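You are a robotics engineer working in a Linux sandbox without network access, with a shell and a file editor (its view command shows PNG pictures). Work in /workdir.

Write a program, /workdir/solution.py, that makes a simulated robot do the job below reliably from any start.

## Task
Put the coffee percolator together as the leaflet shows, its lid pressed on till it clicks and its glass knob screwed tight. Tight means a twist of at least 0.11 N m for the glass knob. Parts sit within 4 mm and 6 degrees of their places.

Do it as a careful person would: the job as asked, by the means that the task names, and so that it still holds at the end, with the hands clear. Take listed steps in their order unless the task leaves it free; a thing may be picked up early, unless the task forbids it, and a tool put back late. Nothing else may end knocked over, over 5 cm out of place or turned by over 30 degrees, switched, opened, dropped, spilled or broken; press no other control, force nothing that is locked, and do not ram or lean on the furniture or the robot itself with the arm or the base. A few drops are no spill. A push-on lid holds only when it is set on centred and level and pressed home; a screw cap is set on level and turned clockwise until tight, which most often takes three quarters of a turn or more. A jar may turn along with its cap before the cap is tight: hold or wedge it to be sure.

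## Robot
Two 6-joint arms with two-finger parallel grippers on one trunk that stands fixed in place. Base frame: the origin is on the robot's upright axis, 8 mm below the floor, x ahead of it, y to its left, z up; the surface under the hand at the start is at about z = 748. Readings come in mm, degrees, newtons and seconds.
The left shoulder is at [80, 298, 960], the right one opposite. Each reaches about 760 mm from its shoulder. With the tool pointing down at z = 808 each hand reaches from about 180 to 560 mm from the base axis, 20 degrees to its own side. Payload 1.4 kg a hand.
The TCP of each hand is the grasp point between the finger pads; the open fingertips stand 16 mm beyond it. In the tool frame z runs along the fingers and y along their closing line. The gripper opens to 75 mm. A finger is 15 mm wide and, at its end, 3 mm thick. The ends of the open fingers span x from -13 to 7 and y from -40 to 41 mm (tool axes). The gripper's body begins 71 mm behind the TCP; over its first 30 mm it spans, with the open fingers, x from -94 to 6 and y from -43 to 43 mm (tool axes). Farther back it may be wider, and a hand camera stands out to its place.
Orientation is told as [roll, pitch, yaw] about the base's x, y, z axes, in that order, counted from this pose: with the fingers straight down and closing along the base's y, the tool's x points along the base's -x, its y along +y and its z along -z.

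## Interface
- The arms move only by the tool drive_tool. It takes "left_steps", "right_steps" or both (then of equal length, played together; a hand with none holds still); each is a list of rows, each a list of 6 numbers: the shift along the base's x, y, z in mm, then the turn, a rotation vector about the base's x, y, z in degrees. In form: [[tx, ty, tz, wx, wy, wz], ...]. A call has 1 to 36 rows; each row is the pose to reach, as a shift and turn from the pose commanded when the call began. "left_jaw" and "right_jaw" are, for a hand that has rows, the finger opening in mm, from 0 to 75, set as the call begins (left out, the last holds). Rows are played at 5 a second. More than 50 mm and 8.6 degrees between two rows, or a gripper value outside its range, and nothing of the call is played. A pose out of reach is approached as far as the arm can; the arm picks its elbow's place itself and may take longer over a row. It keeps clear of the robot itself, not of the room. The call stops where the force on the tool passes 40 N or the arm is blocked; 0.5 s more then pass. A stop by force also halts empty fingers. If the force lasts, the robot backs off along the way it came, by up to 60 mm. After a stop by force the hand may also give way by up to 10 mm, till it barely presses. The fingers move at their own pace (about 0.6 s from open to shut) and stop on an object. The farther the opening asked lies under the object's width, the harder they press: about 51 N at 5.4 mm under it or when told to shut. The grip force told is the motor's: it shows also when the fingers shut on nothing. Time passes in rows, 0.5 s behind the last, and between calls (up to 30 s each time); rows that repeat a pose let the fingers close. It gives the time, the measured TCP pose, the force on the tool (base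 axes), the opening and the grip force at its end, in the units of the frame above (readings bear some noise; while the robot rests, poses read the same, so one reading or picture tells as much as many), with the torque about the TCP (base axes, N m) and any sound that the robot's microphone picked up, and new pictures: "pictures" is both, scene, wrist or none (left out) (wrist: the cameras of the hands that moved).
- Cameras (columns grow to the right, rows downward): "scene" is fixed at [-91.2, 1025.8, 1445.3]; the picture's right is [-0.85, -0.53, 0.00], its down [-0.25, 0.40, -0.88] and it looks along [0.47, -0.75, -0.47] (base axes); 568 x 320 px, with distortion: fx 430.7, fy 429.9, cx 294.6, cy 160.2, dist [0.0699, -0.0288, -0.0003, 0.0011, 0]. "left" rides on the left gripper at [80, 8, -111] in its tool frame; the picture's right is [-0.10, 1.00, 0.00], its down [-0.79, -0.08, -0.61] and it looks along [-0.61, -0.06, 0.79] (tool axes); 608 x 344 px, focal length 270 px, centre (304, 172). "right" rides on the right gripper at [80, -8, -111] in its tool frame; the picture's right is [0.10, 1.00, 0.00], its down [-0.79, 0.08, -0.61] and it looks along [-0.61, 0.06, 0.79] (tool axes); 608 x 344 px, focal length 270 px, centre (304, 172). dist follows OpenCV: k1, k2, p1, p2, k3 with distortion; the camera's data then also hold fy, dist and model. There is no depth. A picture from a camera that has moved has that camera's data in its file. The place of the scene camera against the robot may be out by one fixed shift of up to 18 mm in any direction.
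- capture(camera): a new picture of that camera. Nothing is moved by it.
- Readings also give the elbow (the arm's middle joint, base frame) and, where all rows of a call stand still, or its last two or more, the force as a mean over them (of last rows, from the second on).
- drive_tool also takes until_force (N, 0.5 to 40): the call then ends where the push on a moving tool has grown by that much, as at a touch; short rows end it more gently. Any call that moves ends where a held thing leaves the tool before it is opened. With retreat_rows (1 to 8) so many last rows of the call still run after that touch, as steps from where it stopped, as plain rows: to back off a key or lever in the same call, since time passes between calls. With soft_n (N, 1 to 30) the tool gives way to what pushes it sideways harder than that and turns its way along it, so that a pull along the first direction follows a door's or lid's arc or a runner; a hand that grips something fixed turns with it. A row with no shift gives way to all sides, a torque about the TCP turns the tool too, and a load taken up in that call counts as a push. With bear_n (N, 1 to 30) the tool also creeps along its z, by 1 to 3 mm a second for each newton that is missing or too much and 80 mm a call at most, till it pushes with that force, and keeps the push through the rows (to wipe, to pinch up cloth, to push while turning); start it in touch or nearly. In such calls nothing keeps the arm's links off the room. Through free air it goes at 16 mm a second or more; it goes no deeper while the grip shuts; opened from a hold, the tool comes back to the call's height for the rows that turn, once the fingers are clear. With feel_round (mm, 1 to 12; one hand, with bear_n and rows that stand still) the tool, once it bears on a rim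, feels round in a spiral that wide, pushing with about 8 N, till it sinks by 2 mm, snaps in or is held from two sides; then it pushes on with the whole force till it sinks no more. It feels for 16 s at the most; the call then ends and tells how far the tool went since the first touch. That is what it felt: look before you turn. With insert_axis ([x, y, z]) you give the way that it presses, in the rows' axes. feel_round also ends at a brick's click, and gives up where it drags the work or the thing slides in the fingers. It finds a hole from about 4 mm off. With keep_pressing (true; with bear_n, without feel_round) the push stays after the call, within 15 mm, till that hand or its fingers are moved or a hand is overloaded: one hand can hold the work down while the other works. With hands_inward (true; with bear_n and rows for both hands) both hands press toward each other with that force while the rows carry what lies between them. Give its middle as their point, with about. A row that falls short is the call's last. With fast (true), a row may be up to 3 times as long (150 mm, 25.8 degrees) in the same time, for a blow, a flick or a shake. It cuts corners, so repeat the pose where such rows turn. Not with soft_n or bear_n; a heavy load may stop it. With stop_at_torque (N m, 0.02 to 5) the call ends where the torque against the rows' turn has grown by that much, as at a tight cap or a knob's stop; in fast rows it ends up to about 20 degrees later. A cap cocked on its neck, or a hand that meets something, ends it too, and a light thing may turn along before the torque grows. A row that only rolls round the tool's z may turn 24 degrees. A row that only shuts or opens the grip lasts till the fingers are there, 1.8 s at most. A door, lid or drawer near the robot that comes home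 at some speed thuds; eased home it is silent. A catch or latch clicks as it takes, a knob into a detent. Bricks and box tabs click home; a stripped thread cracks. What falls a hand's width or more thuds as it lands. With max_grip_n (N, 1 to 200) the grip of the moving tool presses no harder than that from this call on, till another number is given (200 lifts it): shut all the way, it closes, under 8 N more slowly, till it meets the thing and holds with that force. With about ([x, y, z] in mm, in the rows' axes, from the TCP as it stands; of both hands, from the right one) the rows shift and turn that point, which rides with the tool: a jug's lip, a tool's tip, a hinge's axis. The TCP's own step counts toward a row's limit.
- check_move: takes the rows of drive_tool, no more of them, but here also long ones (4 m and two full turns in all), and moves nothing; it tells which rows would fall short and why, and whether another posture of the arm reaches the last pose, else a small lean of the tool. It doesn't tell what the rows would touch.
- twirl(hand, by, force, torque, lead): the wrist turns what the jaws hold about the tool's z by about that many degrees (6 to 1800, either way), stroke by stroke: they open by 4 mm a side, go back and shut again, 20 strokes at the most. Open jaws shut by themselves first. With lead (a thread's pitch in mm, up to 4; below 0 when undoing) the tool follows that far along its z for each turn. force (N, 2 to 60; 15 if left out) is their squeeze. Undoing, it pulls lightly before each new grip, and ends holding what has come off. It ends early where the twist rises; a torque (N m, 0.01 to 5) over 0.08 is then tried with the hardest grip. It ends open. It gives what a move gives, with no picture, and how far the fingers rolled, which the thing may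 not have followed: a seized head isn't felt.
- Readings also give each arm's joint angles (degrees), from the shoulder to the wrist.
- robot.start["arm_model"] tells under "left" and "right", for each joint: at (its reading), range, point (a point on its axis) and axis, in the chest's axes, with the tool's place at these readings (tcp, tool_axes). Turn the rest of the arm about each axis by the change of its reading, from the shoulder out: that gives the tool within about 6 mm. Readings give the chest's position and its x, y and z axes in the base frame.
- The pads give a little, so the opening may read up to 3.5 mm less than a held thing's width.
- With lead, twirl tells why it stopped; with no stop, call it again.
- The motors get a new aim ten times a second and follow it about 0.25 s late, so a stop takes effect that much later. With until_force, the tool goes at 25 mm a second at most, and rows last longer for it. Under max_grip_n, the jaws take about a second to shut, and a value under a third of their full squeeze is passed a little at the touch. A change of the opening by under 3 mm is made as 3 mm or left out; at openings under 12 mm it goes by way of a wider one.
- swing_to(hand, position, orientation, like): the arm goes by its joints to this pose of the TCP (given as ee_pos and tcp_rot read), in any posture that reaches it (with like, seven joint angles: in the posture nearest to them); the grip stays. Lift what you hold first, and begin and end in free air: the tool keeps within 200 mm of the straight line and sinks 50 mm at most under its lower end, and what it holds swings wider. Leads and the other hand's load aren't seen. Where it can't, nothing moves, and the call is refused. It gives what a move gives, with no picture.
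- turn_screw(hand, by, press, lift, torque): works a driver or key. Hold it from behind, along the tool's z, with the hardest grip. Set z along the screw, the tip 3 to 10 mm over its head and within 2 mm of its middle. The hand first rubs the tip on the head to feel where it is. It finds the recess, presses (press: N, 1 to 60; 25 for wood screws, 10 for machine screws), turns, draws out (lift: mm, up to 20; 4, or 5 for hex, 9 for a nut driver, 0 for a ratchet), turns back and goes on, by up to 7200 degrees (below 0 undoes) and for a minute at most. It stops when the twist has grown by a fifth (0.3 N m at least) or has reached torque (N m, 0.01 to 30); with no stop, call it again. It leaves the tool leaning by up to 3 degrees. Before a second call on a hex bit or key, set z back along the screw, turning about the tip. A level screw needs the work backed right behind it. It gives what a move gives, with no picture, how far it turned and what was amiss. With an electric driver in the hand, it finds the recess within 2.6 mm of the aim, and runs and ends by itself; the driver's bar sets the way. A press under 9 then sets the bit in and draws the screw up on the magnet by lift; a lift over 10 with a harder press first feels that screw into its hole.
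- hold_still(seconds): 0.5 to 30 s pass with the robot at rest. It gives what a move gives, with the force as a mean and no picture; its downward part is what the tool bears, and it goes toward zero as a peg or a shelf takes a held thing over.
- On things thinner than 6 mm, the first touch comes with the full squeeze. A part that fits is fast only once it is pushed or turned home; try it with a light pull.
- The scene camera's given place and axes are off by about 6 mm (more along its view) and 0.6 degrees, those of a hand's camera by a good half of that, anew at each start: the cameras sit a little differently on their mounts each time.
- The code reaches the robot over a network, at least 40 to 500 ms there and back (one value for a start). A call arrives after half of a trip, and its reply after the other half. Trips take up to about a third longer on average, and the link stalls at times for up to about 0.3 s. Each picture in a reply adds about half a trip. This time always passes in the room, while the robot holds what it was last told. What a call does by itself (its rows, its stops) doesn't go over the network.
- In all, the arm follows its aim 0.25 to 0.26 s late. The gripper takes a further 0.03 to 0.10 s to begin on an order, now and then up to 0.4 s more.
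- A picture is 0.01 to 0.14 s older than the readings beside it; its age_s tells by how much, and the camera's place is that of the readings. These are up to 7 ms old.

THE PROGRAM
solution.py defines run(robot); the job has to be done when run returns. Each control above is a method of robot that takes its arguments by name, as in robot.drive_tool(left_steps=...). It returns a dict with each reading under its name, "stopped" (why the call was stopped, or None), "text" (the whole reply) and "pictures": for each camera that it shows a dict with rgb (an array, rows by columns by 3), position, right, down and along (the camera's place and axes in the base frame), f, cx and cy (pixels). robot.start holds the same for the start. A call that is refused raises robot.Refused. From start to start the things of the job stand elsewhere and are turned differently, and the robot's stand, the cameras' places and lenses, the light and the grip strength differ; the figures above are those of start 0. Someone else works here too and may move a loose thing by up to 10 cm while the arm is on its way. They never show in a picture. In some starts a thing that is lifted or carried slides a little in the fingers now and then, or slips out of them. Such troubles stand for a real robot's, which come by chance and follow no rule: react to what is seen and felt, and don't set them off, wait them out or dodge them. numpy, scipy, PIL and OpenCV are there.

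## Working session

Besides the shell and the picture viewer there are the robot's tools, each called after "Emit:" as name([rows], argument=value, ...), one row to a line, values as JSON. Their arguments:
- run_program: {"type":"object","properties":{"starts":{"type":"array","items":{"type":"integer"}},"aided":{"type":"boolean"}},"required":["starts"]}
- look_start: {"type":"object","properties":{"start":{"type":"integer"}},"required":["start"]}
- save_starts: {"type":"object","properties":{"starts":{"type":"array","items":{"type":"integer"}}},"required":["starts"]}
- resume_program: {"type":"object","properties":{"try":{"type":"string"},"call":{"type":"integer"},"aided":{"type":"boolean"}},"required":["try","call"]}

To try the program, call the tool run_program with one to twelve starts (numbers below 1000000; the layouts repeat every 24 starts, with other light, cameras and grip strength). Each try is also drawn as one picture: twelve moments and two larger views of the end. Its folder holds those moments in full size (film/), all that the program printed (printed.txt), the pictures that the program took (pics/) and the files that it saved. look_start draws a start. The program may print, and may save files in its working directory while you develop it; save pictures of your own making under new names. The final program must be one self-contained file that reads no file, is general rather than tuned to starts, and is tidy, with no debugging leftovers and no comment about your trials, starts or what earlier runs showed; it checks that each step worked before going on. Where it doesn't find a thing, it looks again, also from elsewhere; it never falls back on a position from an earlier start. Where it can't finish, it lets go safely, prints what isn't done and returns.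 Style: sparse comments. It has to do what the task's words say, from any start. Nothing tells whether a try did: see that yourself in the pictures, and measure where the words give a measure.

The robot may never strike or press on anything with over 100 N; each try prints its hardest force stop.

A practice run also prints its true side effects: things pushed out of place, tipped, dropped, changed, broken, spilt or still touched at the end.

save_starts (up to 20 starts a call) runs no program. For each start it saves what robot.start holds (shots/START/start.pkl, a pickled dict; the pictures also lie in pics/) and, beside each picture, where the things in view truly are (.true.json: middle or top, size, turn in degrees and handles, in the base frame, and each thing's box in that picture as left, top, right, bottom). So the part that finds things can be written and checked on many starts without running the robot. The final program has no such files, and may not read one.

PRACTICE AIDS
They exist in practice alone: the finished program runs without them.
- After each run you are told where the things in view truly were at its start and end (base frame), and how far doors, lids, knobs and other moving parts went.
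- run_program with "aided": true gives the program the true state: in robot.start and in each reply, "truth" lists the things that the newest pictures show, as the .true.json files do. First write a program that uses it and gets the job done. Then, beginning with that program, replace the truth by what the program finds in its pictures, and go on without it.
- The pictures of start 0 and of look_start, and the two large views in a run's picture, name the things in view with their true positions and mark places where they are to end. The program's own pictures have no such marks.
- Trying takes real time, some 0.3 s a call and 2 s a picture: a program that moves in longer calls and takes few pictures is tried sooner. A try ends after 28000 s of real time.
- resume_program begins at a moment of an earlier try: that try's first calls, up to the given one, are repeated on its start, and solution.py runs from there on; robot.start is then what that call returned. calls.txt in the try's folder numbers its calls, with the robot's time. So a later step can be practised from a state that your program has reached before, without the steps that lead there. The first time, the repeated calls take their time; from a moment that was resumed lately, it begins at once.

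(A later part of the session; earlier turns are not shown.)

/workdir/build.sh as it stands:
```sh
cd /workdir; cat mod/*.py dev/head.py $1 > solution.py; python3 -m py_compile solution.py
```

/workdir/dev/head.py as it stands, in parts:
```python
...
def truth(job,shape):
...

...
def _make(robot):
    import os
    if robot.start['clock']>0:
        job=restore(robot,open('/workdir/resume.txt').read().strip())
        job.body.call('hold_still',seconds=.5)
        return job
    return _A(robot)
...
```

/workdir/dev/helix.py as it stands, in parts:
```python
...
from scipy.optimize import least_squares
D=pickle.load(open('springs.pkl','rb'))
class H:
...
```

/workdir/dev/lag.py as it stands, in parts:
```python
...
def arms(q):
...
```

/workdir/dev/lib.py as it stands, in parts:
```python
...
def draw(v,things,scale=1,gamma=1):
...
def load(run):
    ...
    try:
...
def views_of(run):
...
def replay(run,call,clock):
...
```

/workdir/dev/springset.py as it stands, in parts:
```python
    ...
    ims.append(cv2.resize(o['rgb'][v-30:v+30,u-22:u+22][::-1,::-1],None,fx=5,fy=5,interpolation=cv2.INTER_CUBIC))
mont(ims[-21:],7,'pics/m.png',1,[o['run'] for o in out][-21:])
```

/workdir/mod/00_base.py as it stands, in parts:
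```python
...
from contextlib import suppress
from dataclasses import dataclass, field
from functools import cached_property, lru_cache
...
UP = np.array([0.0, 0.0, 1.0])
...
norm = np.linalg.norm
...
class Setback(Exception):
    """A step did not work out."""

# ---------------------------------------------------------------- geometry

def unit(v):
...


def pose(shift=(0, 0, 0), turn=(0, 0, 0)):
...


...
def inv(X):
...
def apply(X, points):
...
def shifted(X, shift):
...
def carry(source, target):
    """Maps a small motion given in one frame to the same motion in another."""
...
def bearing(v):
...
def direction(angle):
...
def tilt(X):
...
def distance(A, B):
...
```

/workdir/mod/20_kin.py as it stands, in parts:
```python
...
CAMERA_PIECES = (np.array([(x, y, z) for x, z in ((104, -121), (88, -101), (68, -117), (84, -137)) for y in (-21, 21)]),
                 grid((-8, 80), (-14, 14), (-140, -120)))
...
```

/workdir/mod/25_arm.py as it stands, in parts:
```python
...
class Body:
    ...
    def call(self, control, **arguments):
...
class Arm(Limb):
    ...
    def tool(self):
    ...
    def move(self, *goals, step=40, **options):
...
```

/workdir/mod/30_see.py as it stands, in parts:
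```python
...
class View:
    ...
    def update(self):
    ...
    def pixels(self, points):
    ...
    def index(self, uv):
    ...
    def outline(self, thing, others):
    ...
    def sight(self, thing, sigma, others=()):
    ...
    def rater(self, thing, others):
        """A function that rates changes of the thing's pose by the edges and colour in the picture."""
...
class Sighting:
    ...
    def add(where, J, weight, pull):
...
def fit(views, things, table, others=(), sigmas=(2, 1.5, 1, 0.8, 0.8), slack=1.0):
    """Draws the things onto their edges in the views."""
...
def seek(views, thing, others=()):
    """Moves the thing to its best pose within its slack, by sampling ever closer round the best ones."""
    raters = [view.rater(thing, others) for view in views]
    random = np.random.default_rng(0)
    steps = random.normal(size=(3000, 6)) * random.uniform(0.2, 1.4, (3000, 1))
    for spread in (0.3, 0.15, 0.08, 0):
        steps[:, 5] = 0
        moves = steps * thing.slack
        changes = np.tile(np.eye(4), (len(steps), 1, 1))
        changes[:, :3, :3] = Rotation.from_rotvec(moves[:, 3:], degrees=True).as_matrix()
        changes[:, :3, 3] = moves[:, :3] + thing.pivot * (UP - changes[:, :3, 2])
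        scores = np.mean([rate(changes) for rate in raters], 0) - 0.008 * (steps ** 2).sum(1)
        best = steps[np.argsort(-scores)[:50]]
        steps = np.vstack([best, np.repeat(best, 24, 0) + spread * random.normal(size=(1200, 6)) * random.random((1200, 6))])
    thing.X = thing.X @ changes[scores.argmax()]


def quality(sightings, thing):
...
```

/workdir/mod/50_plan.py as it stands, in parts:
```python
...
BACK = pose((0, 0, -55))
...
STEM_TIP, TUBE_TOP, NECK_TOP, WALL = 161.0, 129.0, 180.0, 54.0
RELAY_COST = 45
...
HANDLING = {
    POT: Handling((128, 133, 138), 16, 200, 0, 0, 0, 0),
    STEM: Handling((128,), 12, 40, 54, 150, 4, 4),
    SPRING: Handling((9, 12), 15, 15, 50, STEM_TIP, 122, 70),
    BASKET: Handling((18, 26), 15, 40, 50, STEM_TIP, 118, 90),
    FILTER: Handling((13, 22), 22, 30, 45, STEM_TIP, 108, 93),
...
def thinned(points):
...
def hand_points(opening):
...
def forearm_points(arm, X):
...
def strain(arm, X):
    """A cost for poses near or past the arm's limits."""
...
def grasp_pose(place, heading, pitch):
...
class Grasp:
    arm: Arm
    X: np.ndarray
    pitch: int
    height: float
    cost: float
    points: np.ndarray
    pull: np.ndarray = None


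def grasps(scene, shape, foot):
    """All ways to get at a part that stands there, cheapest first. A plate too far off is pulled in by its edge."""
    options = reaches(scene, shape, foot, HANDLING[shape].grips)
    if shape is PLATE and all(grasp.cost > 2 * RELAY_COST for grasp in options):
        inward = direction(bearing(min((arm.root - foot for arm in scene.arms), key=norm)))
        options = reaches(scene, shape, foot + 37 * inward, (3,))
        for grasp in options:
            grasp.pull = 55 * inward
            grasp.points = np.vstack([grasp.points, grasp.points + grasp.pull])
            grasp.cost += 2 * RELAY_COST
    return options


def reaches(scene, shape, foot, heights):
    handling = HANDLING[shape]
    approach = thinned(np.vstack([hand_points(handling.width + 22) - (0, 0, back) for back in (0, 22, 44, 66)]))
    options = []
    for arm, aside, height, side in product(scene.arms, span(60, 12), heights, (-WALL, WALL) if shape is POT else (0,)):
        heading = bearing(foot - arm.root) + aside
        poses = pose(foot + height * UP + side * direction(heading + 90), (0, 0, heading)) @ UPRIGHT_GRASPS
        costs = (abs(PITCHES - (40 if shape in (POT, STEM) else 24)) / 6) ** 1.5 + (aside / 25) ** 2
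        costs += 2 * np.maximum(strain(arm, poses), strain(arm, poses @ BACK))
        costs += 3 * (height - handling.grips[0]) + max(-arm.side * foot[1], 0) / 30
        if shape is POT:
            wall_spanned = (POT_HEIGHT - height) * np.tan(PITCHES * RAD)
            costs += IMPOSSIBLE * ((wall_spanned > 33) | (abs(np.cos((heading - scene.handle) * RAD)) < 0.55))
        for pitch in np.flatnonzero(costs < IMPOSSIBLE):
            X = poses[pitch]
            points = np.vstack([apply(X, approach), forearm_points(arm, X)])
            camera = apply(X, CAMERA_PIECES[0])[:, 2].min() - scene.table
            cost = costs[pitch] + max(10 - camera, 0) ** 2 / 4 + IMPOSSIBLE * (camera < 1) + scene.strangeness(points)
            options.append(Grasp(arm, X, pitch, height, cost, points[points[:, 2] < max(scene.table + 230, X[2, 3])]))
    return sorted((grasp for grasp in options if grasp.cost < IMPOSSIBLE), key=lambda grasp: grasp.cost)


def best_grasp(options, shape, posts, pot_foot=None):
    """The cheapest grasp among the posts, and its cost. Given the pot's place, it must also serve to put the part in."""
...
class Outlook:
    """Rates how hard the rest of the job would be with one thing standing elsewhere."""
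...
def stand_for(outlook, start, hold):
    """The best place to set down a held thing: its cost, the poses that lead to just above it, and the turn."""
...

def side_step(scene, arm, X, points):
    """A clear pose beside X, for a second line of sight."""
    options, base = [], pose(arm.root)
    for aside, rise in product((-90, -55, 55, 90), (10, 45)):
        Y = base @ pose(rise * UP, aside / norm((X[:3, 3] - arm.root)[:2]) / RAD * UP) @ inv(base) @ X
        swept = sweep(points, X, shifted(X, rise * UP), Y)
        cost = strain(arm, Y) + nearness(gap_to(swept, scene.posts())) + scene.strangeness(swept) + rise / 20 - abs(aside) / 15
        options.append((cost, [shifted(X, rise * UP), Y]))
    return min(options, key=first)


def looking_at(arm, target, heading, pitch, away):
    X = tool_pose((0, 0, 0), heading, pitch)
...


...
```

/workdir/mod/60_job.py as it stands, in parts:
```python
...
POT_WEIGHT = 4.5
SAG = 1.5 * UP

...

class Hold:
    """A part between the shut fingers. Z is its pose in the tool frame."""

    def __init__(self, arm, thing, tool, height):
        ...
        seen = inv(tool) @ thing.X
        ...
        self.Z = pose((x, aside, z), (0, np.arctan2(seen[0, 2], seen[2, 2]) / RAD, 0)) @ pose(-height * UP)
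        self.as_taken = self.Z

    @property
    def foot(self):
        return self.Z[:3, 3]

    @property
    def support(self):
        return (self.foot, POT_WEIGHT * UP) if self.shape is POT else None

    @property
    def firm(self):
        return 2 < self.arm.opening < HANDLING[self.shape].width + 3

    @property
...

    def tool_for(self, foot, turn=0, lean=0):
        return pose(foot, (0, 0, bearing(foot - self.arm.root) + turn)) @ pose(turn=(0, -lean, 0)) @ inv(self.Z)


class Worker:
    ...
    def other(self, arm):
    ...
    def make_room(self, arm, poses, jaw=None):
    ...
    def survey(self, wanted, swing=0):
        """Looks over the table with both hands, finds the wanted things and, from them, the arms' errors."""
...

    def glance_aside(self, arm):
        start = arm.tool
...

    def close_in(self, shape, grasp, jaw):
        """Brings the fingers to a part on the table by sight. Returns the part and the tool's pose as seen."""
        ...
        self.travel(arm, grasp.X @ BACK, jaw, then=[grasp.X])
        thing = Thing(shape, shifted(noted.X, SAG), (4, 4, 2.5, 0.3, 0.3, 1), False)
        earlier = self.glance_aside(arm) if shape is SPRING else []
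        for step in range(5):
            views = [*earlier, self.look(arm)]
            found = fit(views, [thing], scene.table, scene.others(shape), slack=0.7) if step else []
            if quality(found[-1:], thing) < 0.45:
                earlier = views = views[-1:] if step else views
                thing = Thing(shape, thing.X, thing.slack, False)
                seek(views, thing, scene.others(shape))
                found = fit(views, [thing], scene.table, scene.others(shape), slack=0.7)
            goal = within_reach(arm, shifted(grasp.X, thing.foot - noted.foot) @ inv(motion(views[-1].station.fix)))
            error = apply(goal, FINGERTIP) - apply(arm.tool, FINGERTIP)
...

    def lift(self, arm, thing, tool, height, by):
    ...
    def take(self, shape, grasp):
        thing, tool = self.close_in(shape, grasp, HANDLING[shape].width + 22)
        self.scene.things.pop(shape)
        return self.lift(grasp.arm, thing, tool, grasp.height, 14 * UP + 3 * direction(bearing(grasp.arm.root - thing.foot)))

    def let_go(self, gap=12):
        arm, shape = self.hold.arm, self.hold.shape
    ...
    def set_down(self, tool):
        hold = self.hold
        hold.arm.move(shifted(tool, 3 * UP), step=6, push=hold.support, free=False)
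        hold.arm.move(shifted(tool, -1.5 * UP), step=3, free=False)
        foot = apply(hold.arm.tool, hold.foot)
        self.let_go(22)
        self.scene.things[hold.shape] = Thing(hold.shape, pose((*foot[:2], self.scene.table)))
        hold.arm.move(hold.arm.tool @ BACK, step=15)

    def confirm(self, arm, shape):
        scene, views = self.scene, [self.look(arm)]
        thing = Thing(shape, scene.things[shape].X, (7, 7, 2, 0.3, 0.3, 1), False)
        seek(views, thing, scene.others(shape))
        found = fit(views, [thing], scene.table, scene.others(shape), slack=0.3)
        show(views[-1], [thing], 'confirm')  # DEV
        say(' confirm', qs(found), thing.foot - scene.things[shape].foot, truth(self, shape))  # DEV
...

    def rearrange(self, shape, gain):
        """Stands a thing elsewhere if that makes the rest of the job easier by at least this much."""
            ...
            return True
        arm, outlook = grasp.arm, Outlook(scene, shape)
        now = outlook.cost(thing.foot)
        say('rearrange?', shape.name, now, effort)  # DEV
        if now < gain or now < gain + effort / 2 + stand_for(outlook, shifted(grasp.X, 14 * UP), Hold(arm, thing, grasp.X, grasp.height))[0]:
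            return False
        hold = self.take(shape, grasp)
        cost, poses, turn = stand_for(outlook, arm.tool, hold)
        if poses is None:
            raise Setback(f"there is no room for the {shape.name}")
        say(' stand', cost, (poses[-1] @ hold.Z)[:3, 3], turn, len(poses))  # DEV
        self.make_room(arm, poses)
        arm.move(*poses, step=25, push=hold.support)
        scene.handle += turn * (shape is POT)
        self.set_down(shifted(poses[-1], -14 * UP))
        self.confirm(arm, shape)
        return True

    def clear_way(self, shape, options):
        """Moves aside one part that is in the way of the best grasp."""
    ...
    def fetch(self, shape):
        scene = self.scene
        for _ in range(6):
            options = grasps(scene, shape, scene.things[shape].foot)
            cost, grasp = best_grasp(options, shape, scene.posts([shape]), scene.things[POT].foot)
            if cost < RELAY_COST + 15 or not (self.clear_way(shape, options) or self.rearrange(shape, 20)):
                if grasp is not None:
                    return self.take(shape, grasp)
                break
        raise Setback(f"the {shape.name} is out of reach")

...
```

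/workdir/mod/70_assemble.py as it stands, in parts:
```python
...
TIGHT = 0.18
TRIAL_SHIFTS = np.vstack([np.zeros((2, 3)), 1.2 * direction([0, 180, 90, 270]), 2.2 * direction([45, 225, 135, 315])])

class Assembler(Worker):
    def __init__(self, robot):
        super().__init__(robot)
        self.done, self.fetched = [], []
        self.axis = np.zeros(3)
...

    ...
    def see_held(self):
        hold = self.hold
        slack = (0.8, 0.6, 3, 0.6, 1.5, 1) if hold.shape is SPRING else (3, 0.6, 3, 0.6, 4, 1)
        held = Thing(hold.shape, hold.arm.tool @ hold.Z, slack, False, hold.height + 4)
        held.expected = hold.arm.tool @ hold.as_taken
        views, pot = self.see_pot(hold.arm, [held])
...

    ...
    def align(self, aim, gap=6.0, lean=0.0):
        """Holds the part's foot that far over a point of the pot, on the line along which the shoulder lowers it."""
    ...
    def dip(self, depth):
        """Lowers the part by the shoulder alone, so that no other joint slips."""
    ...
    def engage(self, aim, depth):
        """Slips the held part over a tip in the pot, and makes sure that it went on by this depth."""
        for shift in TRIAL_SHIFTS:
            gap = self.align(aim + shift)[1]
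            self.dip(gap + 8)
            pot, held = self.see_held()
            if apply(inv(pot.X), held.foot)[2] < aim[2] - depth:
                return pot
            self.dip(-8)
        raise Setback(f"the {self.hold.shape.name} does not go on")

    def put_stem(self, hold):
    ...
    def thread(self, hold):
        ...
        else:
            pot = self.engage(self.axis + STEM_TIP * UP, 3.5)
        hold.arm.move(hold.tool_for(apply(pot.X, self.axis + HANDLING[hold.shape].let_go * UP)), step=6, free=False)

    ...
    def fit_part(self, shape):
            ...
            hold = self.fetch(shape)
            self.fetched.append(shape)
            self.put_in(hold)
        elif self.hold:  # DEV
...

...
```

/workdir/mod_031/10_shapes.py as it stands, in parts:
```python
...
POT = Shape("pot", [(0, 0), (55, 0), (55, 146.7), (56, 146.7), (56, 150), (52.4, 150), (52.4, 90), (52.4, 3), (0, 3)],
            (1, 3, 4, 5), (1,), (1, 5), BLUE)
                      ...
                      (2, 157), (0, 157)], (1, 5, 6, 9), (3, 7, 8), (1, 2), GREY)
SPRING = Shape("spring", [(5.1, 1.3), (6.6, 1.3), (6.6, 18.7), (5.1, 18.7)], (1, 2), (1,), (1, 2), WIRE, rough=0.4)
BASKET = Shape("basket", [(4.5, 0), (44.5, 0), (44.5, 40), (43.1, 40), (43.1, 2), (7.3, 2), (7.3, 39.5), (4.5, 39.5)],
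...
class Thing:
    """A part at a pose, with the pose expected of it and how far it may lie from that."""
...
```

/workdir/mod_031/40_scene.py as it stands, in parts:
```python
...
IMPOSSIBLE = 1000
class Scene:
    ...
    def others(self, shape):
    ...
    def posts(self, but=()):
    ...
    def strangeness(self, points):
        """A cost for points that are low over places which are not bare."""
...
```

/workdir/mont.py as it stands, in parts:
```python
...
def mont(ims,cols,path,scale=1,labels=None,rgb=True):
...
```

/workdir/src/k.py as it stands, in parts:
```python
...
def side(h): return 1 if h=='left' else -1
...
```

```bash
cd /workdir && cat mod/40_scene.py; sed -n 30,111p mod/00_base.py
```

```text
# ---------------------------------------------------------------- the table and what is on it

AREA_LOW, AREA_HIGH = np.array([180, -520]), np.array([940, 520])
CELL = 5
HANDLE = np.array([(70, 0, 119), (85, 0, 119), (100, 0, 105), (100, 0, 90), (100, 0, 75), (100, 0, 60), (85, 0, 42), (70, 0, 42)])
SPOUT = np.array([(-62, 0, 130), (-68, 0, 136), (-60, 5, 136), (-60, -5, 136)])
POSTS = {POT: [(0, 60, 152), (75, 13, 128), (97, 13, 128), (-66, 17, 143)], STEM: [(0, 34, 10), (0, 12, 160)],
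         LID: [(0, 57, 15), (0, 35, 22), (0, 13, 39)], PLATE: [(0, 46, 3), (0, 11, 15)]}
IMPOSSIBLE = 1000


class Scene:
    def __init__(self, arms):
        self.arms = arms
        self.table = 742.0
        self.things = {}
        self.sightings = []
        self.handle = 0.0
        self.crown_top = POT_HEIGHT
        self.bare = np.zeros((AREA_HIGH - AREA_LOW) // CELL, bool)
        self.room = np.zeros(self.bare.shape)

    def others(self, shape):
        return [thing for thing in self.things.values() if thing.shape is not shape]

    def places(self, step):
        return grid(*(np.arange(low, high, step) for low, high in zip(AREA_LOW, AREA_HIGH)), [self.table])

    def refine(self, doubts=(20, 20)):
        for doubt in doubts:
            self.table = adjust(self.sightings, self.table, self.arms, doubt=doubt)

    def spot_alone(self, view, shape):
        """Finds a coloured part in a single view whose place is only roughly known."""
        places = likely_places([view], shape, self.places(5))
        for place in peaks(places, likeness([view], shape, places), 1, 0):
            ray = place + shape.height / 2 * UP - view.X[:3, 3]
            places = place + grid(span(12, 2), span(12, 2), span(0.12, 0.03)) @ np.array([(1, 0, 0), (0, 1, 0), ray])
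            scores = likeness([view], shape, places)
            thing = Thing(shape, pose(places[scores.argmax()]), (30, 30, 20, 3, 3, 1), False)
            found = fit([view], [thing], self.table, sigmas=(4, 3, 2, 2, 1.5, 1, 0.8), slack=0.01)
            if scores.max() > 0.2 and quality(found, thing) > 0.5 and found[0].share > 0.6:
                return found
        return []

    def calibrate(self, views):
        """Finds the arms' errors from the coloured parts, seen from several places."""
        self.sightings = []
        for shape in (POT, LID, FILTER, RING):
            found = [s for view in views for s in self.spot_alone(view, shape)]
            groups = [[s for s in found if norm(s.thing.foot - lead.thing.foot) < 50] for lead in found]
            group = max(groups, key=len, default=[])
            if len(group) > 1:
                thing = Thing(shape, pose(np.mean([s.thing.foot for s in group], 0)))
                for s in group:
                    s.thing = thing
                self.sightings += group
        self.refine((1e5, 1e3, 100, 20, 20))
        for view in views:
            view.update()

    def search(self, views, shape, places):
        """The best match of a shape standing at one of the places: its score, the thing and its sightings."""
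        others = self.others(shape)
        for other in others:
            if other.on_table:
                places = places[norm((places - other.foot)[:, :2], axis=1) > shape.radius + other.shape.radius - 8]
        places = likely_places(views, shape, places)
        best = (0, None)
        for place in peaks(places, likeness(views, shape, places, others), 3, 15):
            close = place + grid(span(3, 1), span(3, 1), [0])
            scores = likeness(views, shape, close, others)
            if scores.max() > best[0]:
                best = scores.max(), close[scores.argmax()]
        if best[1] is None:
            return 0, None, []
        thing = Thing(shape, pose(best[1]))
        return best[0], thing, fit(views, [thing], self.table, others, (2, 1.5, 1, 0.8), slack=1.0)

    def find(self, views, shape, near=None, reach=0, enough=0.22):
        """Looks for a part on the table, everywhere or around a place, and notes where it is."""
        places = self.places(3) if near is None else grid(span(reach, 2), span(reach, 2), [0]) + (*near[:2], self.table)
        score, thing, found = self.search(views, shape, places)
        say('  find', shape.name, score, thing and thing.foot, thing and quality(found, thing))  # DEV
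        if score <= enough:
            return None
        self.things[shape] = thing
        return found

    def learn(self, sightings, views):
        self.sightings += [s for s in sightings if s.quality > 0.5 and s.thing.shape not in (SPRING, KNOB)]
        self.refine()
        for view in views:
            view.update()

    def find_handle(self, views):
        angles = np.arange(0, 360, 3)
        pot = self.things[POT]
        spots = np.array([apply(pose(pot.foot, (0, 0, angle)), np.vstack([HANDLE, SPOUT])) for angle in angles])
        scores = np.zeros(len(angles))
        for view in views:
            at = view.index(view.pixels(spots))
            blue = view.layers[BLUE][at] / 127 - view.layers[TABLE][at] / 127 - 0.3
            scores += (blue * view.without(self.things.values())[at]).sum(1)
        self.handle = angles[scores.argmax()]

    def map_table(self, views):
        """Notes where bare table was seen or a part stands, and how far each place is from anything else."""
        places = self.places(CELL)
        bare = self.bare.ravel()
        for view in views:
            at = view.index(view.pixels(places))
            steep = unit(view.X[:3, 3] - places)[:, 2] > 0.5
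            bare |= view.clear[at] & steep & (view.layers[TABLE][at] > 80)
        for thing in self.things.values():
            bare |= norm((places - thing.foot)[:, :2], axis=1) < thing.shape.radius + 9
        closed = cv2.morphologyEx(self.bare.astype("u1"), cv2.MORPH_CLOSE, np.ones((3, 3), "u1"))
        self.room = cv2.distanceTransform(np.pad(closed, 1), cv2.DIST_L2, 5)[1:-1, 1:-1] * CELL

    def room_at(self, points):
        cells = np.clip(np.round((points[..., :2] - AREA_LOW) / CELL).astype(int), 0, np.array(self.room.shape) - 1)
        return self.room[cells[..., 0], cells[..., 1]]

    def posts_of(self, shape, foot, turn=0):
        """A part as upright cylinders: x, y, radius and top."""
        own = POSTS.get(shape, [(0, shape.radius, shape.height + 2)]) + [(0, 25, self.crown_top)] * (shape is POT)
        return np.array([(*(foot + away * direction(self.handle + turn))[:2], r, self.table + z) for away, r, z in own])

    def posts(self, but=()):
        posts = [self.posts_of(shape, thing.foot) for shape, thing in self.things.items() if shape not in but]
        return np.vstack([(0, 0, 90, 1500), *posts])

    def strangeness(self, points):
        """A cost for points that are low over places which are not bare."""
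        return 4 * np.sqrt(((points[:, 2] < self.table + 55) & (self.room_at(points) == 0)).sum())


def gap_to(points, posts):
    aside = np.hypot(points[:, :1] - posts[:, 0], points[:, 1:2] - posts[:, 1]) - posts[:, 2]
    return np.maximum(aside, points[:, 2:] - posts[:, 3]).min()


def nearness(gap):
    return max(14 - gap, 0) ** 2 / 2 + IMPOSSIBLE * (gap < 3)


    return v / (norm(v, axis=-1, keepdims=True) + 1e-12)


def pose(shift=(0, 0, 0), turn=(0, 0, 0)):
    X = np.eye(4)
    X[:3, :3] = cv2.Rodrigues(np.array(turn, float) * RAD)[0]
    X[:3, 3] = shift
    return X


def motion(step):
    return pose(step[:3], step[3:])


def twist(X):
    return np.r_[X[:3, 3], Rotation.from_matrix(X[:3, :3]).as_rotvec(degrees=True)]


def inv(X):
    return np.linalg.inv(X)


def apply(X, points):
    return np.asarray(points) @ X[:3, :3].T + X[:3, 3]


def shifted(X, shift):
    return pose(shift) @ X


def skew(v):
    return np.array([[0, -v[2], v[1]], [v[2], 0, -v[0]], [-v[1], v[0], 0]])


def carry(source, target):
    """Maps a small motion given in one frame to the same motion in another."""
    X = inv(target) @ source
    M = np.zeros((6, 6))
    M[:3, :3] = M[3:, 3:] = X[:3, :3]
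    M[:3, 3:] = skew(X[:3, 3]) @ X[:3, :3] * RAD
    return M


def tool_pose(place, heading, pitch):
    return pose(place, (0, 0, heading)) @ pose(turn=(0, -pitch, 0)) @ DOWNWARD


def bearing(v):
    return np.arctan2(v[..., 1], v[..., 0]) / RAD


def direction(angle):
    angle = np.asarray(angle) * RAD
    return np.stack([np.cos(angle), np.sin(angle), 0 * angle], -1)


def tilt(X):
    return np.arccos(np.clip(X[2, 2], -1, 1)) / RAD


def distance(A, B):
    return max(norm(B[:3, 3] - A[:3, 3]), 5 * norm(twist(B @ inv(A))[3:]))


def deviation(A, B, point):
    return np.r_[apply(A, point) - apply(B, point), twist(A @ inv(B))[3:]]


def between(A, B, share):
    X = pose(turn=twist(B @ inv(A))[3:] * share) @ A
    X[:3, 3] = A[:3, 3] + (B[:3, 3] - A[:3, 3]) * share
    return X


def grid(*axes):
    return np.stack(np.meshgrid(*axes, indexing="ij"), -1).reshape(-1, len(axes)).astype(float)


def span(reach, step):
    return np.arange(-reach, reach + step / 2, step)
```

```bash
cd /workdir && cat > dev/a.py <<'E'
from dev.lib import *
D=pickle.load(open('springs.pkl','rb'))
rows=[];cfg=[(2.5,2,.4),(2,2,.4),(3,1.5,.4),(2.5,2,.15),(30,30,.05)]
for o in D:
    run=o['run'];c=[c for c in cks(run) if c[2]<o['clock']][-1]
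    job=replay(run,c[0],c[2]);noted=job.scene.things[SPRING]
    if norm(noted.foot-o['foot'])>25: continue
    v=[v for v in views_of(run) if v.clock==o['clock']][0]
    out=direction(bearing(o['foot']-v.X[:3,3]));r=[(noted.foot-o['foot'])@out]
    for xy,z,rough in cfg:
        SPRING.rough=rough;v.station.fix*=0;v.update()
        t=Thing(SPRING,shifted(noted.X,2*UP),(4,4,2.5,.3,.3,1),False);seek([v],t,job.scene.others(SPRING));t.slack=(xy,xy,z,.3,.3,1)
        fit([v],[t],0,job.scene.others(SPRING),slack=.01);r.append((t.foot-o['foot'])@out)
    rows.append(r);print(run,np.round(r,1))
print(np.mean(rows,0),np.std(rows,0))
E
python3 -m dev.a
```

```text
029_start22 [-3.7 -3.  -3.1 -1.9 -1.8  0.3]
029_start5 [-1.6 -1.4 -1.4 -1.4 -0.6  1.6]
029_start8 [-1.9 -0.6 -1.   0.1 -0.7 -1.2]
031_start16 [-1.3 -1.2 -1.2 -1.1 -1.2 -1.4]
031_start20 [2.1 2.1 2.1 1.9 2.8 9.7]
031_start3 [-3.2 -3.3 -3.3 -3.4 -3.   4.4]
031_start61 [-2.4 -2.7 -2.6 -2.9 -2.7 -2.8]
031_start64 [0.5 1.2 1.  1.5 2.  4.7]
035_start16 [-0.5 -0.2 -0.3 -0.  -0.   0.7]
035_start20 [ 1.8  1.   1.2 -0.   1.4  2.8]
035_start22 [-4.2 -3.1 -3.4 -2.4 -2.1  0.7]
035_start3 [-3.3 -3.1 -3.1 -3.  -2.5  7.1]
035_start4 [-0.6 -1.  -0.9 -1.3 -0.7  0. ]
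035_start61 [-2.  -2.1 -2.1 -2.2 -1.6  0.1]
038_start10 [-2.1 -1.2 -1.4 -0.9 -0.5  2.8]
038_start11 [-2.3 -2.3 -2.2 -2.3 -1.9  2.3]
038_start12 [-0.1  0.6  0.5  1.   1.4  5.1]
038_start12 [-1.5 -1.4 -1.4 -1.5 -1.2  1.7]
038_start14 [2.9 4.2 3.8 5.3 4.1 3.8]
038_start14 [ 1.2  2.4  2.   3.4  2.5 11.1]
038_start14 [0.9 2.3 1.9 3.2 2.9 4.6]
038_start3 [-0.7 -0.6 -0.6 -0.6  0.1  9.5]
[-0.99 -0.6  -0.71 -0.39 -0.16  3.08] [1.91 2.04 1.98 2.24 1.99 3.64]
```

```bash
cd /workdir && python3 - <<'E'
from dev.ed import sub
s=open('mod/60_job.py').read()
a=s.index('    def glance_aside');b=s.index('    def close_in')
open('mod/60_job.py','w').write(s[:a]+s[b:])
s=open('mod/50_plan.py').read()
a=s.index('def side_step');b=s.index('def looking_at')
open('mod/50_plan.py','w').write(s[:a]+s[b:])
sub('60','SAG = 1.5 * UP','SAG = 2 * UP')
sub('10','rough=0.4','rough=0.2')
sub('60','''        thing = Thing(shape, shifted(noted.X, SAG), (4, 4, 2.5, 0.3, 0.3, 1), False)
        earlier = self.glance_aside(arm) if shape is SPRING else []
''','''        thing, earlier = Thing(shape, shifted(noted.X, SAG), (3, 3, 2.3, 0.3, 0.3, 1), False), []
''')
sub('60','''                earlier = views = views[-1:] if step else views
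''','''                views, earlier = views[-1:], views[-1:] * (shape is not SPRING)
''')
sub('70','''        slack = (0.8, 0.6, 3, 0.6, 1.5, 1) if hold.shape is SPRING else (3, 0.6, 3, 0.6, 4, 1)
        held = Thing(hold.shape, hold.arm.tool @ hold.Z, slack, False, hold.height + 4)
''','''        held = Thing(hold.shape, hold.arm.tool @ hold.Z, hold.slack, False, hold.height + 4)
''')
sub('60','''        self.as_taken = self.Z
''','''        self.as_taken = self.Z
        self.slack = (2, 0.6, 3, 0.6, 1.5, 1) if self.shape is SPRING else (3, 0.6, 3, 0.6, 4, 1)
''')
sub('60','''    def tool_for(self''','''    def correct(self, excess):
        """The part seems this much higher than it is, so it lies elsewhere on the camera's line of sight."""
        ray = unit(self.foot - self.arm.mount[:3, 3])
        slope = self.arm.tool[2, :3] @ ray
        self.Z = self.as_taken = shifted(self.Z, -ray * excess * slope / (slope ** 2 + 0.05))
        self.slack = (0.5, *self.slack[1:])

    def tool_for(self''')
sub('70','''        for shift in TRIAL_SHIFTS:
            gap = self.align(aim + shift)[1]
            self.dip(gap + 8)
            pot, held = self.see_held()
            if apply(inv(pot.X), held.foot)[2] < aim[2] - depth:
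                return pot
            self.dip(-8)
        raise Setback(f"the {self.hold.shape.name} does not go on")
''','''        hold = self.hold
        axes = direction(bearing(self.pot_foot - hold.arm.root) + np.array([0, 90]))
        for shift in TRIAL_SHIFTS * ((2.7, 0.8) if hold.shape is SPRING else (1.2, 1.2)):
            gap = self.align(aim + shift @ axes, 4 + depth / 2)[1]
            self.dip(gap + depth + 5)
            pot, held = self.see_held()
            excess = apply(inv(pot.X), held.foot)[2] - aim[2]
            if excess < -depth:
                return pot
            if hold.shape is SPRING:
                hold.correct(excess)
            self.dip(-8)
        raise Setback(f"the {hold.shape.name} does not go on")
''')
sub('70','''TRIAL_SHIFTS = np.vstack([np.zeros((2, 3)), 1.2 * direction([0, 180, 90, 270]), 2.2 * direction([45, 225, 135, 315])])''',
'''TRIAL_SHIFTS = np.array([(0, 0), (0, 0), (1, 0), (-1, 0), (0, 1), (0, -1), (2, 0), (-2, 0), (0, 2), (0, -2)])''')
sub('70','''            pot = self.engage(self.axis + STEM_TIP * UP, 3.5)
''','''            pot = self.engage(self.axis + STEM_TIP * UP, 8 if hold.shape is SPRING else 3.5)
        self.fetched.add(hold.shape)
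''')
sub('70','''            self.fetched.append(shape)
''','''            if shape is not SPRING:
                self.fetched.add(shape)
''')
sub('70','self.done, self.fetched = [], []','self.done, self.fetched = [], set()')
E
sh build.sh
cat > dev/a.py <<'E'
from dev.lib import *
def say(*a): pass
for run in ('038_start4','038_start12','038_start14','038_start11','038_start3','038_start69','035_start61','035_start20'):
  V=views_of(run);prev=0
  for c in cks(run):
    views=[v for v in V if prev<v.clock<=c[2]][-12:];prev=c[2]
    if c[1] not in('pot','spring') or len(views)<12 or len({v.arm.name for v in views[:6]})>1: continue
    job=replay(run,c[0],c[2]);sc=job.scene
    if SPRING not in sc.things: continue
    for v in views:
        k=v.arm.name=='right';v.arm=v.station.arm=job.arms[k];v.other.arm=job.arms[1-k];v.update()
    n=sc.things[SPRING];t0=time.time()
    def rate(t):
        seek(near,t,sc.others(SPRING))
        return np.mean([v.rater(t,sc.others(SPRING))(np.eye(4)[None])[0] for v in near]),t
    near=[v for v in views if v.outline(n,sc.others(SPRING))[2]>.8 and norm(v.X[:3,3]-n.foot)<450]
    if not near: print(run,'none');continue
    up=rate(Thing(SPRING,n.X,(2,2,.5,.1,.1,1),False,10))
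    ly=max((rate(Thing(SPRING,pose(n.foot+7*UP,(0,0,a))@pose(turn=(0,90,0))@pose(-10*UP),(.5,3,3,15,.1,1),False,10)) for a in range(0,180,45)),key=first)
    print(run,c[0],len(near),'up %.2f lying %.2f'%(up[0],ly[0]),'dir %.0f'%bearing(ly[1].X[:3,2]),apply(ly[1].X,10*UP).round(1),n.foot.round(1),'%.1fs'%(time.time()-t0))
E
python3 -m dev.a
```

```text
038_start4 28 1 up 0.40 lying 0.27 dir 45 [ 475.7 -222.7  756.6] [ 476.4 -220.6  749.8] 0.1s
038_start4 126 2 up 0.22 lying 0.25 dir 40 [ 459.5 -222.9  757.8] [ 456.6 -221.6  750.5] 0.2s
038_start4 156 1 up 0.25 lying 0.24 dir 129 [ 459.  -223.7  757.8] [ 457.4 -220.6  750.8] 0.1s
038_start4 186 2 up 0.22 lying 0.27 dir 43 [ 460.9 -221.9  758.2] [ 457.3 -220.4  751.1] 0.2s
038_start4 none
038_start12 28 2 up 0.32 lying 0.27 dir 132 [ 379.1 -129.6  751.1] [ 379.3 -130.4  744. ] 0.2s
038_start12 121 3 up 0.30 lying 0.24 dir 125 [ 381.2 -128.9  751.5] [ 379.4 -129.6  744.5] 0.3s
038_start12 151 3 up 0.33 lying 0.26 dir 122 [ 416.9 -196.9  751.6] [ 415.2 -198.6  744.6] 0.3s
038_start14 28 5 up 0.34 lying 0.24 dir 127 [500.2  43.4 752.4] [498.6  43.2 745.2] 0.5s
038_start14 175 5 up 0.34 lying 0.25 dir 133 [499.5  45.6 752.2] [498.2  45.3 745.2] 0.5s
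038_start14 230 4 up 0.35 lying 0.24 dir 40 [499.   47.5 752.2] [499.   47.2 745.2] 0.3s
038_start11 none
038_start11 none
038_start3 28 2 up 0.37 lying 0.27 dir 138 [ 479.  -137.1  750. ] [ 476.9 -138.5  743. ] 0.2s
038_start69 none
035_start61 28 1 up 0.32 lying 0.29 dir 98 [280.5  78.4 737.9] [279.7  77.9 731. ] 0.1s
035_start61 109 1 up 0.33 lying 0.27 dir 14 [253.7  25.6 737.9] [253.8  25.7 730.9] 0.1s
035_start20 28 2 up 0.32 lying 0.26 dir 135 [ 504.7 -137.8  749.8] [ 502.8 -140.4  742.7] 0.2s
```

```bash
cd /workdir && cat > dev/a.py <<'E'
from dev.lib import *
ims=[]
for run in ('038_start4','038_start12','038_start14','038_start11','038_start3','038_start69','035_start61','035_start20','038_start59','031_start64'):
  V=views_of(run)
  for c in cks(run):
    if c[1]!='spring': continue
    job=replay(run,c[0],c[2]);sc=job.scene
    if SPRING not in sc.things: continue
    n=sc.things[SPRING];O=sc.others(SPRING)
    vs=[v for v in V if v.clock>c[2] and norm(v.tool[:3,3]-n.foot)<90][:1]
    if not vs: continue
    def rate(t):
        seek(vs,t,O);r=vs[0].rater(t,O)(np.eye(4)[None])[0]
        return quality(fit(vs,[t],0,O,slack=.01),t),r,t
    up=rate(Thing(SPRING,shifted(n.X,SAG),(3,3,2.3,.3,.3,1),False,10))
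    L=[rate(Thing(SPRING,pose(n.foot+9*UP,(0,0,a))@pose(turn=(0,90,0))@pose(-10*UP),(2.3,3,3,10,.3,1),False,10)) for a in range(0,180,30)]
    ly=max(L,key=lambda l:l[0]+l[1])
    print(run,c[0],'up %.2f %.2f lying %.2f %.2f'%(*up[:2],*ly[:2]),'dir %.0f'%bearing(ly[2].X[:3,2]),np.array([l[0]+l[1] for l in L]))
    if run=='038_start4':
        v=vs[0];u,w=(v.pixels(n.foot+10*UP)*5).astype(int);ims.append(draw(v,[ly[2]],5,.8)[w-150:w+150,u-150:u+150][::-1,::-1])
mont(ims,5,'pics/m.png',1,['']*5)
E
python3 -m dev.a
```

```text
038_start4 84 up 0.80 0.44 lying 0.71 0.35 dir 15 [0.84 1.06 0.66 0.88 0.9  0.67]
038_start4 126 up 0.49 0.21 lying 0.73 0.39 dir 35 [0.75 1.12 0.96 0.65 0.62 0.61]
038_start4 156 up 0.54 0.24 lying 0.71 0.37 dir 33 [0.72 1.08 0.97 0.68 0.73 0.68]
038_start4 186 up 0.52 0.22 lying 0.69 0.35 dir 37 [0.68 1.05 0.98 0.73 0.71 0.57]
038_start4 224 up 0.47 0.32 lying 0.75 0.46 dir 18 [1.21 1.09 0.76 0.61 0.67 0.65]
038_start12 53 up 0.77 0.42 lying 0.77 0.39 dir 33 [0.89 1.16 1.09 0.58 0.67 0.6 ]
038_start12 121 up 0.02 0.00 lying 0.02 0.01 dir 58 [0.02 0.02 0.03 0.03 0.02 0.02]
038_start12 151 up 0.76 0.40 lying 0.72 0.31 dir 4 [1.03 0.86 0.68 0.62 0.69 0.78]
038_start14 108 up 0.71 0.49 lying 0.66 0.39 dir 38 [0.73 1.04 0.9  0.53 0.69 0.75]
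038_start14 175 up 0.72 0.46 lying 0.70 0.36 dir 38 [0.57 1.06 0.98 0.61 0.66 0.83]
038_start14 230 up 0.74 0.47 lying 0.69 0.37 dir 38 [0.56 1.06 0.91 0.64 0.9  0.74]
038_start11 76 up 0.64 0.31 lying 0.63 0.31 dir 158 [0.79 0.57 0.77 0.79 0.59 0.94]
038_start11 111 up 0.71 0.29 lying 0.62 0.23 dir -1 [0.85 0.57 0.6  0.54 0.66 0.72]
038_start3 89 up 0.78 0.29 lying 0.71 0.25 dir 73 [0.63 0.66 0.96 0.96 0.77 0.68]
038_start69 70 up 0.63 0.31 lying 0.46 0.25 dir 155 [0.67 0.4  0.7  0.66 0.57 0.71]
035_start61 81 up 0.03 0.01 lying 0.05 0.03 dir 2 [0.09 0.03 0.04 0.05 0.05 0.07]
035_start61 109 up 0.48 0.34 lying 0.55 0.31 dir 89 [0.82 0.44 0.59 0.87 0.6  0.47]
035_start20 111 up 0.72 0.33 lying 0.67 0.23 dir 66 [0.57 0.67 0.9  0.83 0.59 0.76]
038_start59 75 up 0.55 0.23 lying 0.55 0.20 dir 76 [0.64 0.56 0.69 0.74 0.57 0.68]
038_start59 135 up 0.47 0.23 lying 0.54 0.19 dir 96 [0.73 0.65 0.71 0.73 0.67 0.62]
038_start59 176 up 0.73 0.29 lying 0.58 0.22 dir 159 [0.6  0.58 0.72 0.76 0.57 0.79]
038_start59 206 up 0.74 0.28 lying 0.55 0.22 dir 161 [0.64 0.65 0.59 0.68 0.65 0.78]
031_start64 73 up 0.76 0.47 lying 0.66 0.41 dir 155 [0.99 0.63 0.63 0.83 0.78 1.07]
```

View /workdir/pics/m.png

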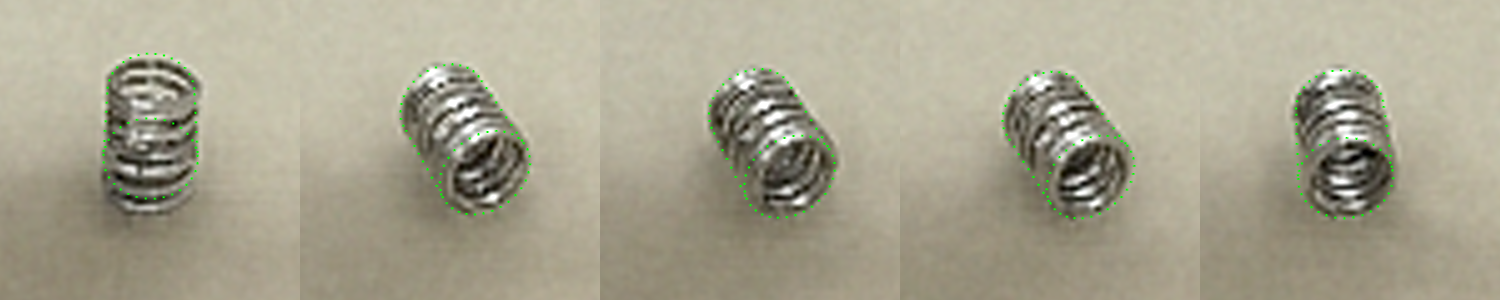

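```bash
cd /workdir && python3 - <<'E'
from dev.ed import sub
sub('10','''    @property
    def top(self):''','''    @property
    def middle(self):
        return apply(self.X, self.shape.height / 2 * UP)

    @property
    def fallen(self):
        return tilt(self.X) > 45

    @property
    def top(self):''')
sub('00','''# ---------------------------------------------------------------- geometry
''','''class Fallen(Setback):
    """A part turned out to lie on its side."""


# ---------------------------------------------------------------- geometry
''')
sub('30','''    thing.X = thing.X @ changes[scores.argmax()]
''','''    thing.X = thing.X @ changes[scores.argmax()]
    return scores.max()
''')
sub('50','''    pull: np.ndarray = None
''','''    pull: np.ndarray = None
    upright: np.ndarray = None


@lru_cache
def approach_points(shape):
    return thinned(np.vstack([hand_points(HANDLING[shape].width + 22) - (0, 0, back) for back in (0, 22, 44, 66)]))


def grasp_at(scene, shape, arm, X, pitch, height, cost):
    points = np.vstack([apply(X, approach_points(shape)), forearm_points(arm, X)])
    camera = apply(X, CAMERA_PIECES[0])[:, 2].min() - scene.table
    cost += max(10 - camera, 0) ** 2 / 4 + IMPOSSIBLE * (camera < 1) + scene.strangeness(points)
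    return Grasp(arm, X, pitch, height, cost, points[points[:, 2] < max(scene.table + 230, X[2, 3])])


def fallen_grasps(scene, spring):
    """A hand that leans back can stand the spring up by leaning forward. Any other only brings it nearer."""
    options = []
    for arm, end, aside, pitch in product(scene.arms, (0, 180), (0, -25, 25), (-26, -20, -14, 25, 38, 48)):
        height = 2 + max(-pitch, 0) / 6
        X = grasp_pose(np.r_[spring.middle[:2], scene.table + height], bearing(spring.X[:3, 2]) + end + aside, pitch)
        cost = 2 * max(strain(arm, X), strain(arm, X @ BACK)) + abs(aside) / 3 + (pitch + 26 if pitch < 0 else 3 * RELAY_COST)
        options.append(grasp_at(scene, SPRING, arm, X, 0, height, cost))
        options[-1].upright = inv(grasp_pose(10 * UP, 0, 52) if pitch < 0 else grasp_pose(height * UP, 0, pitch))
    return sorted(options, key=lambda grasp: grasp.cost)
''')
sub('50','''    approach = thinned(np.vstack([hand_points(handling.width + 22) - (0, 0, back) for back in (0, 22, 44, 66)]))
''','')
sub('50','''        for pitch in np.flatnonzero(costs < IMPOSSIBLE):
            X = poses[pitch]
            points = np.vstack([apply(X, approach), forearm_points(arm, X)])
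            camera = apply(X, CAMERA_PIECES[0])[:, 2].min() - scene.table
            cost = costs[pitch] + max(10 - camera, 0) ** 2 / 4 + IMPOSSIBLE * (camera < 1) + scene.strangeness(points)
            options.append(Grasp(arm, X, pitch, height, cost, points[points[:, 2] < max(scene.table + 230, X[2, 3])]))
''','''        options += [grasp_at(scene, shape, arm, poses[k], k, height, costs[k]) for k in np.flatnonzero(costs < IMPOSSIBLE)]
''')
sub('60','''    def close_in(self''','''    def check_upright(self, view, spring):
        scene, others = self.scene, self.scene.others(SPRING)
        lying = [loosely(pose(spring.foot + 7 * UP, angle * UP) @ pose((-10, 0, 0), (0, 90, 0)), SPRING) for angle in range(0, 180, 30)]
        score, best = max(((seek([view], thing, others), thing) for thing in lying), key=first)
        say(' lying', score, seek([view], loosely(spring.X, SPRING), others), bearing(best.X[:3, 2]), truth(self, SPRING))  # DEV
        if score > max(seek([view], loosely(spring.X, SPRING), others), 0.13) + 0.06:
            scene.things[SPRING] = Thing(SPRING, shifted(best.X, (scene.table + 7 - best.middle[2]) * UP))
            raise Fallen("the spring lies on its side")

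    def close_in(self''')
sub('60','''class Hold:''','''def loosely(X, shape):
    """A part where the lowered hand expects to see it."""
    slack = (2.3, 3, 3, 10, 0.3, 1) if tilt(X) > 45 else (3, 3, 2.3, 0.3, 0.3, 1)
    return Thing(shape, shifted(X, SAG), slack, False, shape.height / 2)


class Hold:''')
sub('60','''        thing, earlier = Thing(shape, shifted(noted.X, SAG), (3, 3, 2.3, 0.3, 0.3, 1), False), []
''','''        thing, earlier = loosely(noted.X, shape), []
''')
sub('60','''            found = fit(views, [thing], scene.table, scene.others(shape), slack=0.7) if step else []
''','''            if shape is SPRING and not step and not noted.fallen:
                self.check_upright(views[0], noted)
            found = fit(views, [thing], scene.table, scene.others(shape), slack=0.7) if step else []
''')
sub('60','''                thing = Thing(shape, thing.X, thing.slack, False)
''','''                thing = replace(thing)
''')
sub('00','import dataclass, field','import dataclass, field, replace')
sub('60','shifted(grasp.X, thing.foot - noted.foot)','shifted(grasp.X, thing.middle - noted.middle)')
sub('60','''        self.scene.things.pop(shape)
        return self.lift(''','''        self.scene.things.pop(shape)
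        if thing.fallen:
            thing = Thing(shape, tool @ grasp.upright)
        return self.lift(''')
sub('60','''        arm, outlook = grasp.arm, Outlook(scene, shape)
        now = outlook.cost(thing.foot)
        say('rearrange?', shape.name, now, effort)  # DEV
        if now < gain or now < gain + effort / 2 + stand_for(outlook, shifted(grasp.X, 14 * UP), Hold(arm, thing, grasp.X, grasp.height))[0]:
            return False
        hold = self.take(shape, grasp)
        cost, poses, turn = stand_for(outlook, arm.tool, hold)
        if poses is None:
            raise Setback(f"there is no room for the {shape.name}")
        say(' stand', cost, (poses[-1] @ hold.Z)[:3, 3], turn, len(poses))  # DEV
        self.make_room(arm, poses)
        arm.move(*poses, step=25, push=hold.support)
        scene.handle += turn * (shape is POT)
        self.set_down(shifted(poses[-1], -14 * UP))
        self.confirm(arm, shape)
        return True
''','''        outlook, hold = Outlook(scene, shape), Hold(grasp.arm, thing, grasp.X, grasp.height)
        now = outlook.cost(thing.foot)
        say('rearrange?', shape.name, now, effort)  # DEV
        if now < gain or now < gain + effort / 2 + stand_for(outlook, shifted(grasp.X, 14 * UP), hold)[0]:
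            return False
        self.carry(outlook, self.take(shape, grasp))
        return True

    def stand_up(self, spring):
        scene, options = self.scene, fallen_grasps(self.scene, spring)
        cost, grasp = best_grasp(options, SPRING, scene.posts([SPRING]))
        if grasp is not None:
            self.carry(Outlook(scene, SPRING), self.take(SPRING, grasp))
        elif not self.clear_way(SPRING, options):
            raise Setback("the fallen spring is out of reach")
''')
sub('60','''    def rearrange(self''','''    def carry(self, outlook, hold):
        arm, shape = hold.arm, hold.shape
        cost, poses, turn = stand_for(outlook, arm.tool, hold)
        if poses is None:
            raise Setback(f"there is no room for the {shape.name}")
        say(' stand', cost, (poses[-1] @ hold.Z)[:3, 3], turn, len(poses))  # DEV
        self.make_room(arm, poses)
        arm.move(*poses, step=25, push=hold.support)
        self.scene.handle += turn * (shape is POT)
        self.set_down(shifted(poses[-1], -14 * UP))
        if shape is SPRING:  # It is too small for one picture to tell its distance.
            self.survey([shape])
        else:
            self.confirm(arm, shape)

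    def rearrange(self''')
sub('60','''        for _ in range(6):
            options = grasps(scene, shape, scene.things[shape].foot)
            cost, grasp = best_grasp(options, shape, scene.posts([shape]), scene.things[POT].foot)
            if cost < RELAY_COST + 15 or not (self.clear_way(shape, options) or self.rearrange(shape, 20)):
                if grasp is not None:
                    return self.take(shape, grasp)
                break
''','''        for _ in range(9):
            if scene.things[shape].fallen:
                self.stand_up(scene.things[shape])
                continue
            options = grasps(scene, shape, scene.things[shape].foot)
            cost, grasp = best_grasp(options, shape, scene.posts([shape]), scene.things[POT].foot)
            with suppress(Fallen):
                if cost < RELAY_COST + 15 or not (self.clear_way(shape, options) or self.rearrange(shape, 20)):
                    if grasp is None:
                        break
                    return self.take(shape, grasp)
''')
E
sh build.sh; sed -i 's/^    _C\[0\]=int(path.*/&/' dev/head.py; python3 - <<'E'
s=open('/workdir/dev/head.py').read()
s=s.replace("        job.body.call('hold_still',seconds=.5)","        job.body.call('hold_still',seconds=.5);job.fetched=set(job.fetched)")
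open('/workdir/dev/head.py','w').write(s)
E
sh build.sh; echo /workdir/runs/038_start4/ck_126.pkl > resume.txt
```

```text
(no output)
```

Emit:
resume_program(try="038_start4", call=126, aided=true)

```text
start 4: the program ran to its end; ended at 1185 s after 508 calls; force stops 0; side effects: none; picture: runs/039_start4/film.png
truly, at the start (base frame, mm): percolator pot middle [650.0, -44.0, 825.0], turned -154.0 degrees; pump stem middle [778.0, 105.0, 828.0], turned -126.0 degrees; stem spring middle [477.0, -219.0, 760.0], turned -80.0 degrees; coffee basket middle [633.0, 148.0, 770.0], turned 9.0 degrees; mesh filter middle [494.0, 170.0, 766.0], turned 130.0 degrees; spreader plate middle [732.0, -283.0, 757.0], turned -119.0 degrees; seal ring middle [447.0, -30.0, 754.0], turned -120.0 degrees; percolator lid middle [514.0, -330.0, 769.0], turned 106.0 degrees; glass knob middle [455.0, -102.0, 765.0], turned 106.0 degrees
truly, at the end (base frame, mm): percolator pot middle [458.0, 63.0, 825.0], turned -169.0 degrees; seal ring middle [471.0, 65.0, 916.0], turned -169.0 degrees; percolator lid middle [471.0, 66.0, 911.0], turned 132.0 degrees; glass knob middle [471.0, 66.0, 935.0], turned 98.0 degrees; rubber grommet middle [452.0, -528.0, 756.0], turned -96.0 degrees; rubber grommet middle [447.0, -580.0, 756.0], turned -96.0 degrees; large burner cap middle [538.0, -526.0, 754.0], turned -96.0 degrees; burner thumb nut middle [441.0, -637.0, 756.0], turned -96.0 degrees; large flame ring middle [524.0, -614.0, 754.0], turned -96.0 degrees
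Setback: a pose is out of reach
The percolator is assembled.
```

```bash
cd /workdir && ./L 039_start4 | sed -n '1,/ck .* basket/p' | cut -c1-150
```

```text
== ck 127 spring 267.3
spring right cost 1.84 pitch 33.0 h 9 t 267.3
 lying 0.35 0.23 38.85 ([462.0,-222.0,757.0],[747.0,766.0],yaw,128.0,tilt,90)
spring right cost 20.33 pitch 15.0 h 4.33 t 271.4
#1 pick [(.76,52)] [3.22 -2.7 1.78] [-1.27 -18.17 -51.41]
#2 pick [(.71,67)] [3.23 -2.35 1.54] [-0.88 1.17 -1.33]
 grip 13.3 14.1
 stand 7.43 [520. -170. 764.55] -28.87 2
table 750.56 handle 201 ([459.0,55.0,825.0],[750.0,900.0],yaw,-158.0,tilt,0)
spring right cost 1.84 pitch 33.0 h 9 t 366.4
 lying 0.32 0.44 19.98 ([510.0,-173.0,760.0],[750.0,770.0],yaw,60.0,tilt,180)
#3 pick [(.85,46)] [1.04 -0.1 2.19] [31.43 9.59 -43.96]
#4 pick [(.72,66)] [1.86 -1.06 1.67] [1.16 -0.94 0.21]
 grip 13.9 13.5
== ck 189 over pot 394.2
#5#6 held spri [-1.4 5.8 190.7] t0.6 [(.9,272 .77,33 .77,376 .77,15)] T[-2.3 6. 190. ] t179 T[-1.3 1. 4. ] t0
#7#8 held spri [1.2 -0.7 167.5] t1.4 [(.86,378 .84,33 .79,378 .67,14)] T[0.7 0. 167. ] t179 T[-1.3 1. 4. ] t0
#9#10 held spri [0.7 1.1 167.2] t1.2 [(.85,378 .81,33 .78,376 .68,14)] T[-0.3 1. 167. ] t179 T[-1.3 1. 4. ] t0
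#11#12 held spri [-0.6 -0.2 146.6] t0.9 [(.85,382 .85,34 .77,361 .88,13)] T[-1.3 0. 147. ] t179 T[-1.3 1. 4. ] t0
== ck 208 settle 417.2
#13#14 seat stem [-0.3 0.6 3.9] t0.0 [(.77,68 .68,28)] T[-1.3 1. 4. ] t0 
== ck 215 basket 432.9
```

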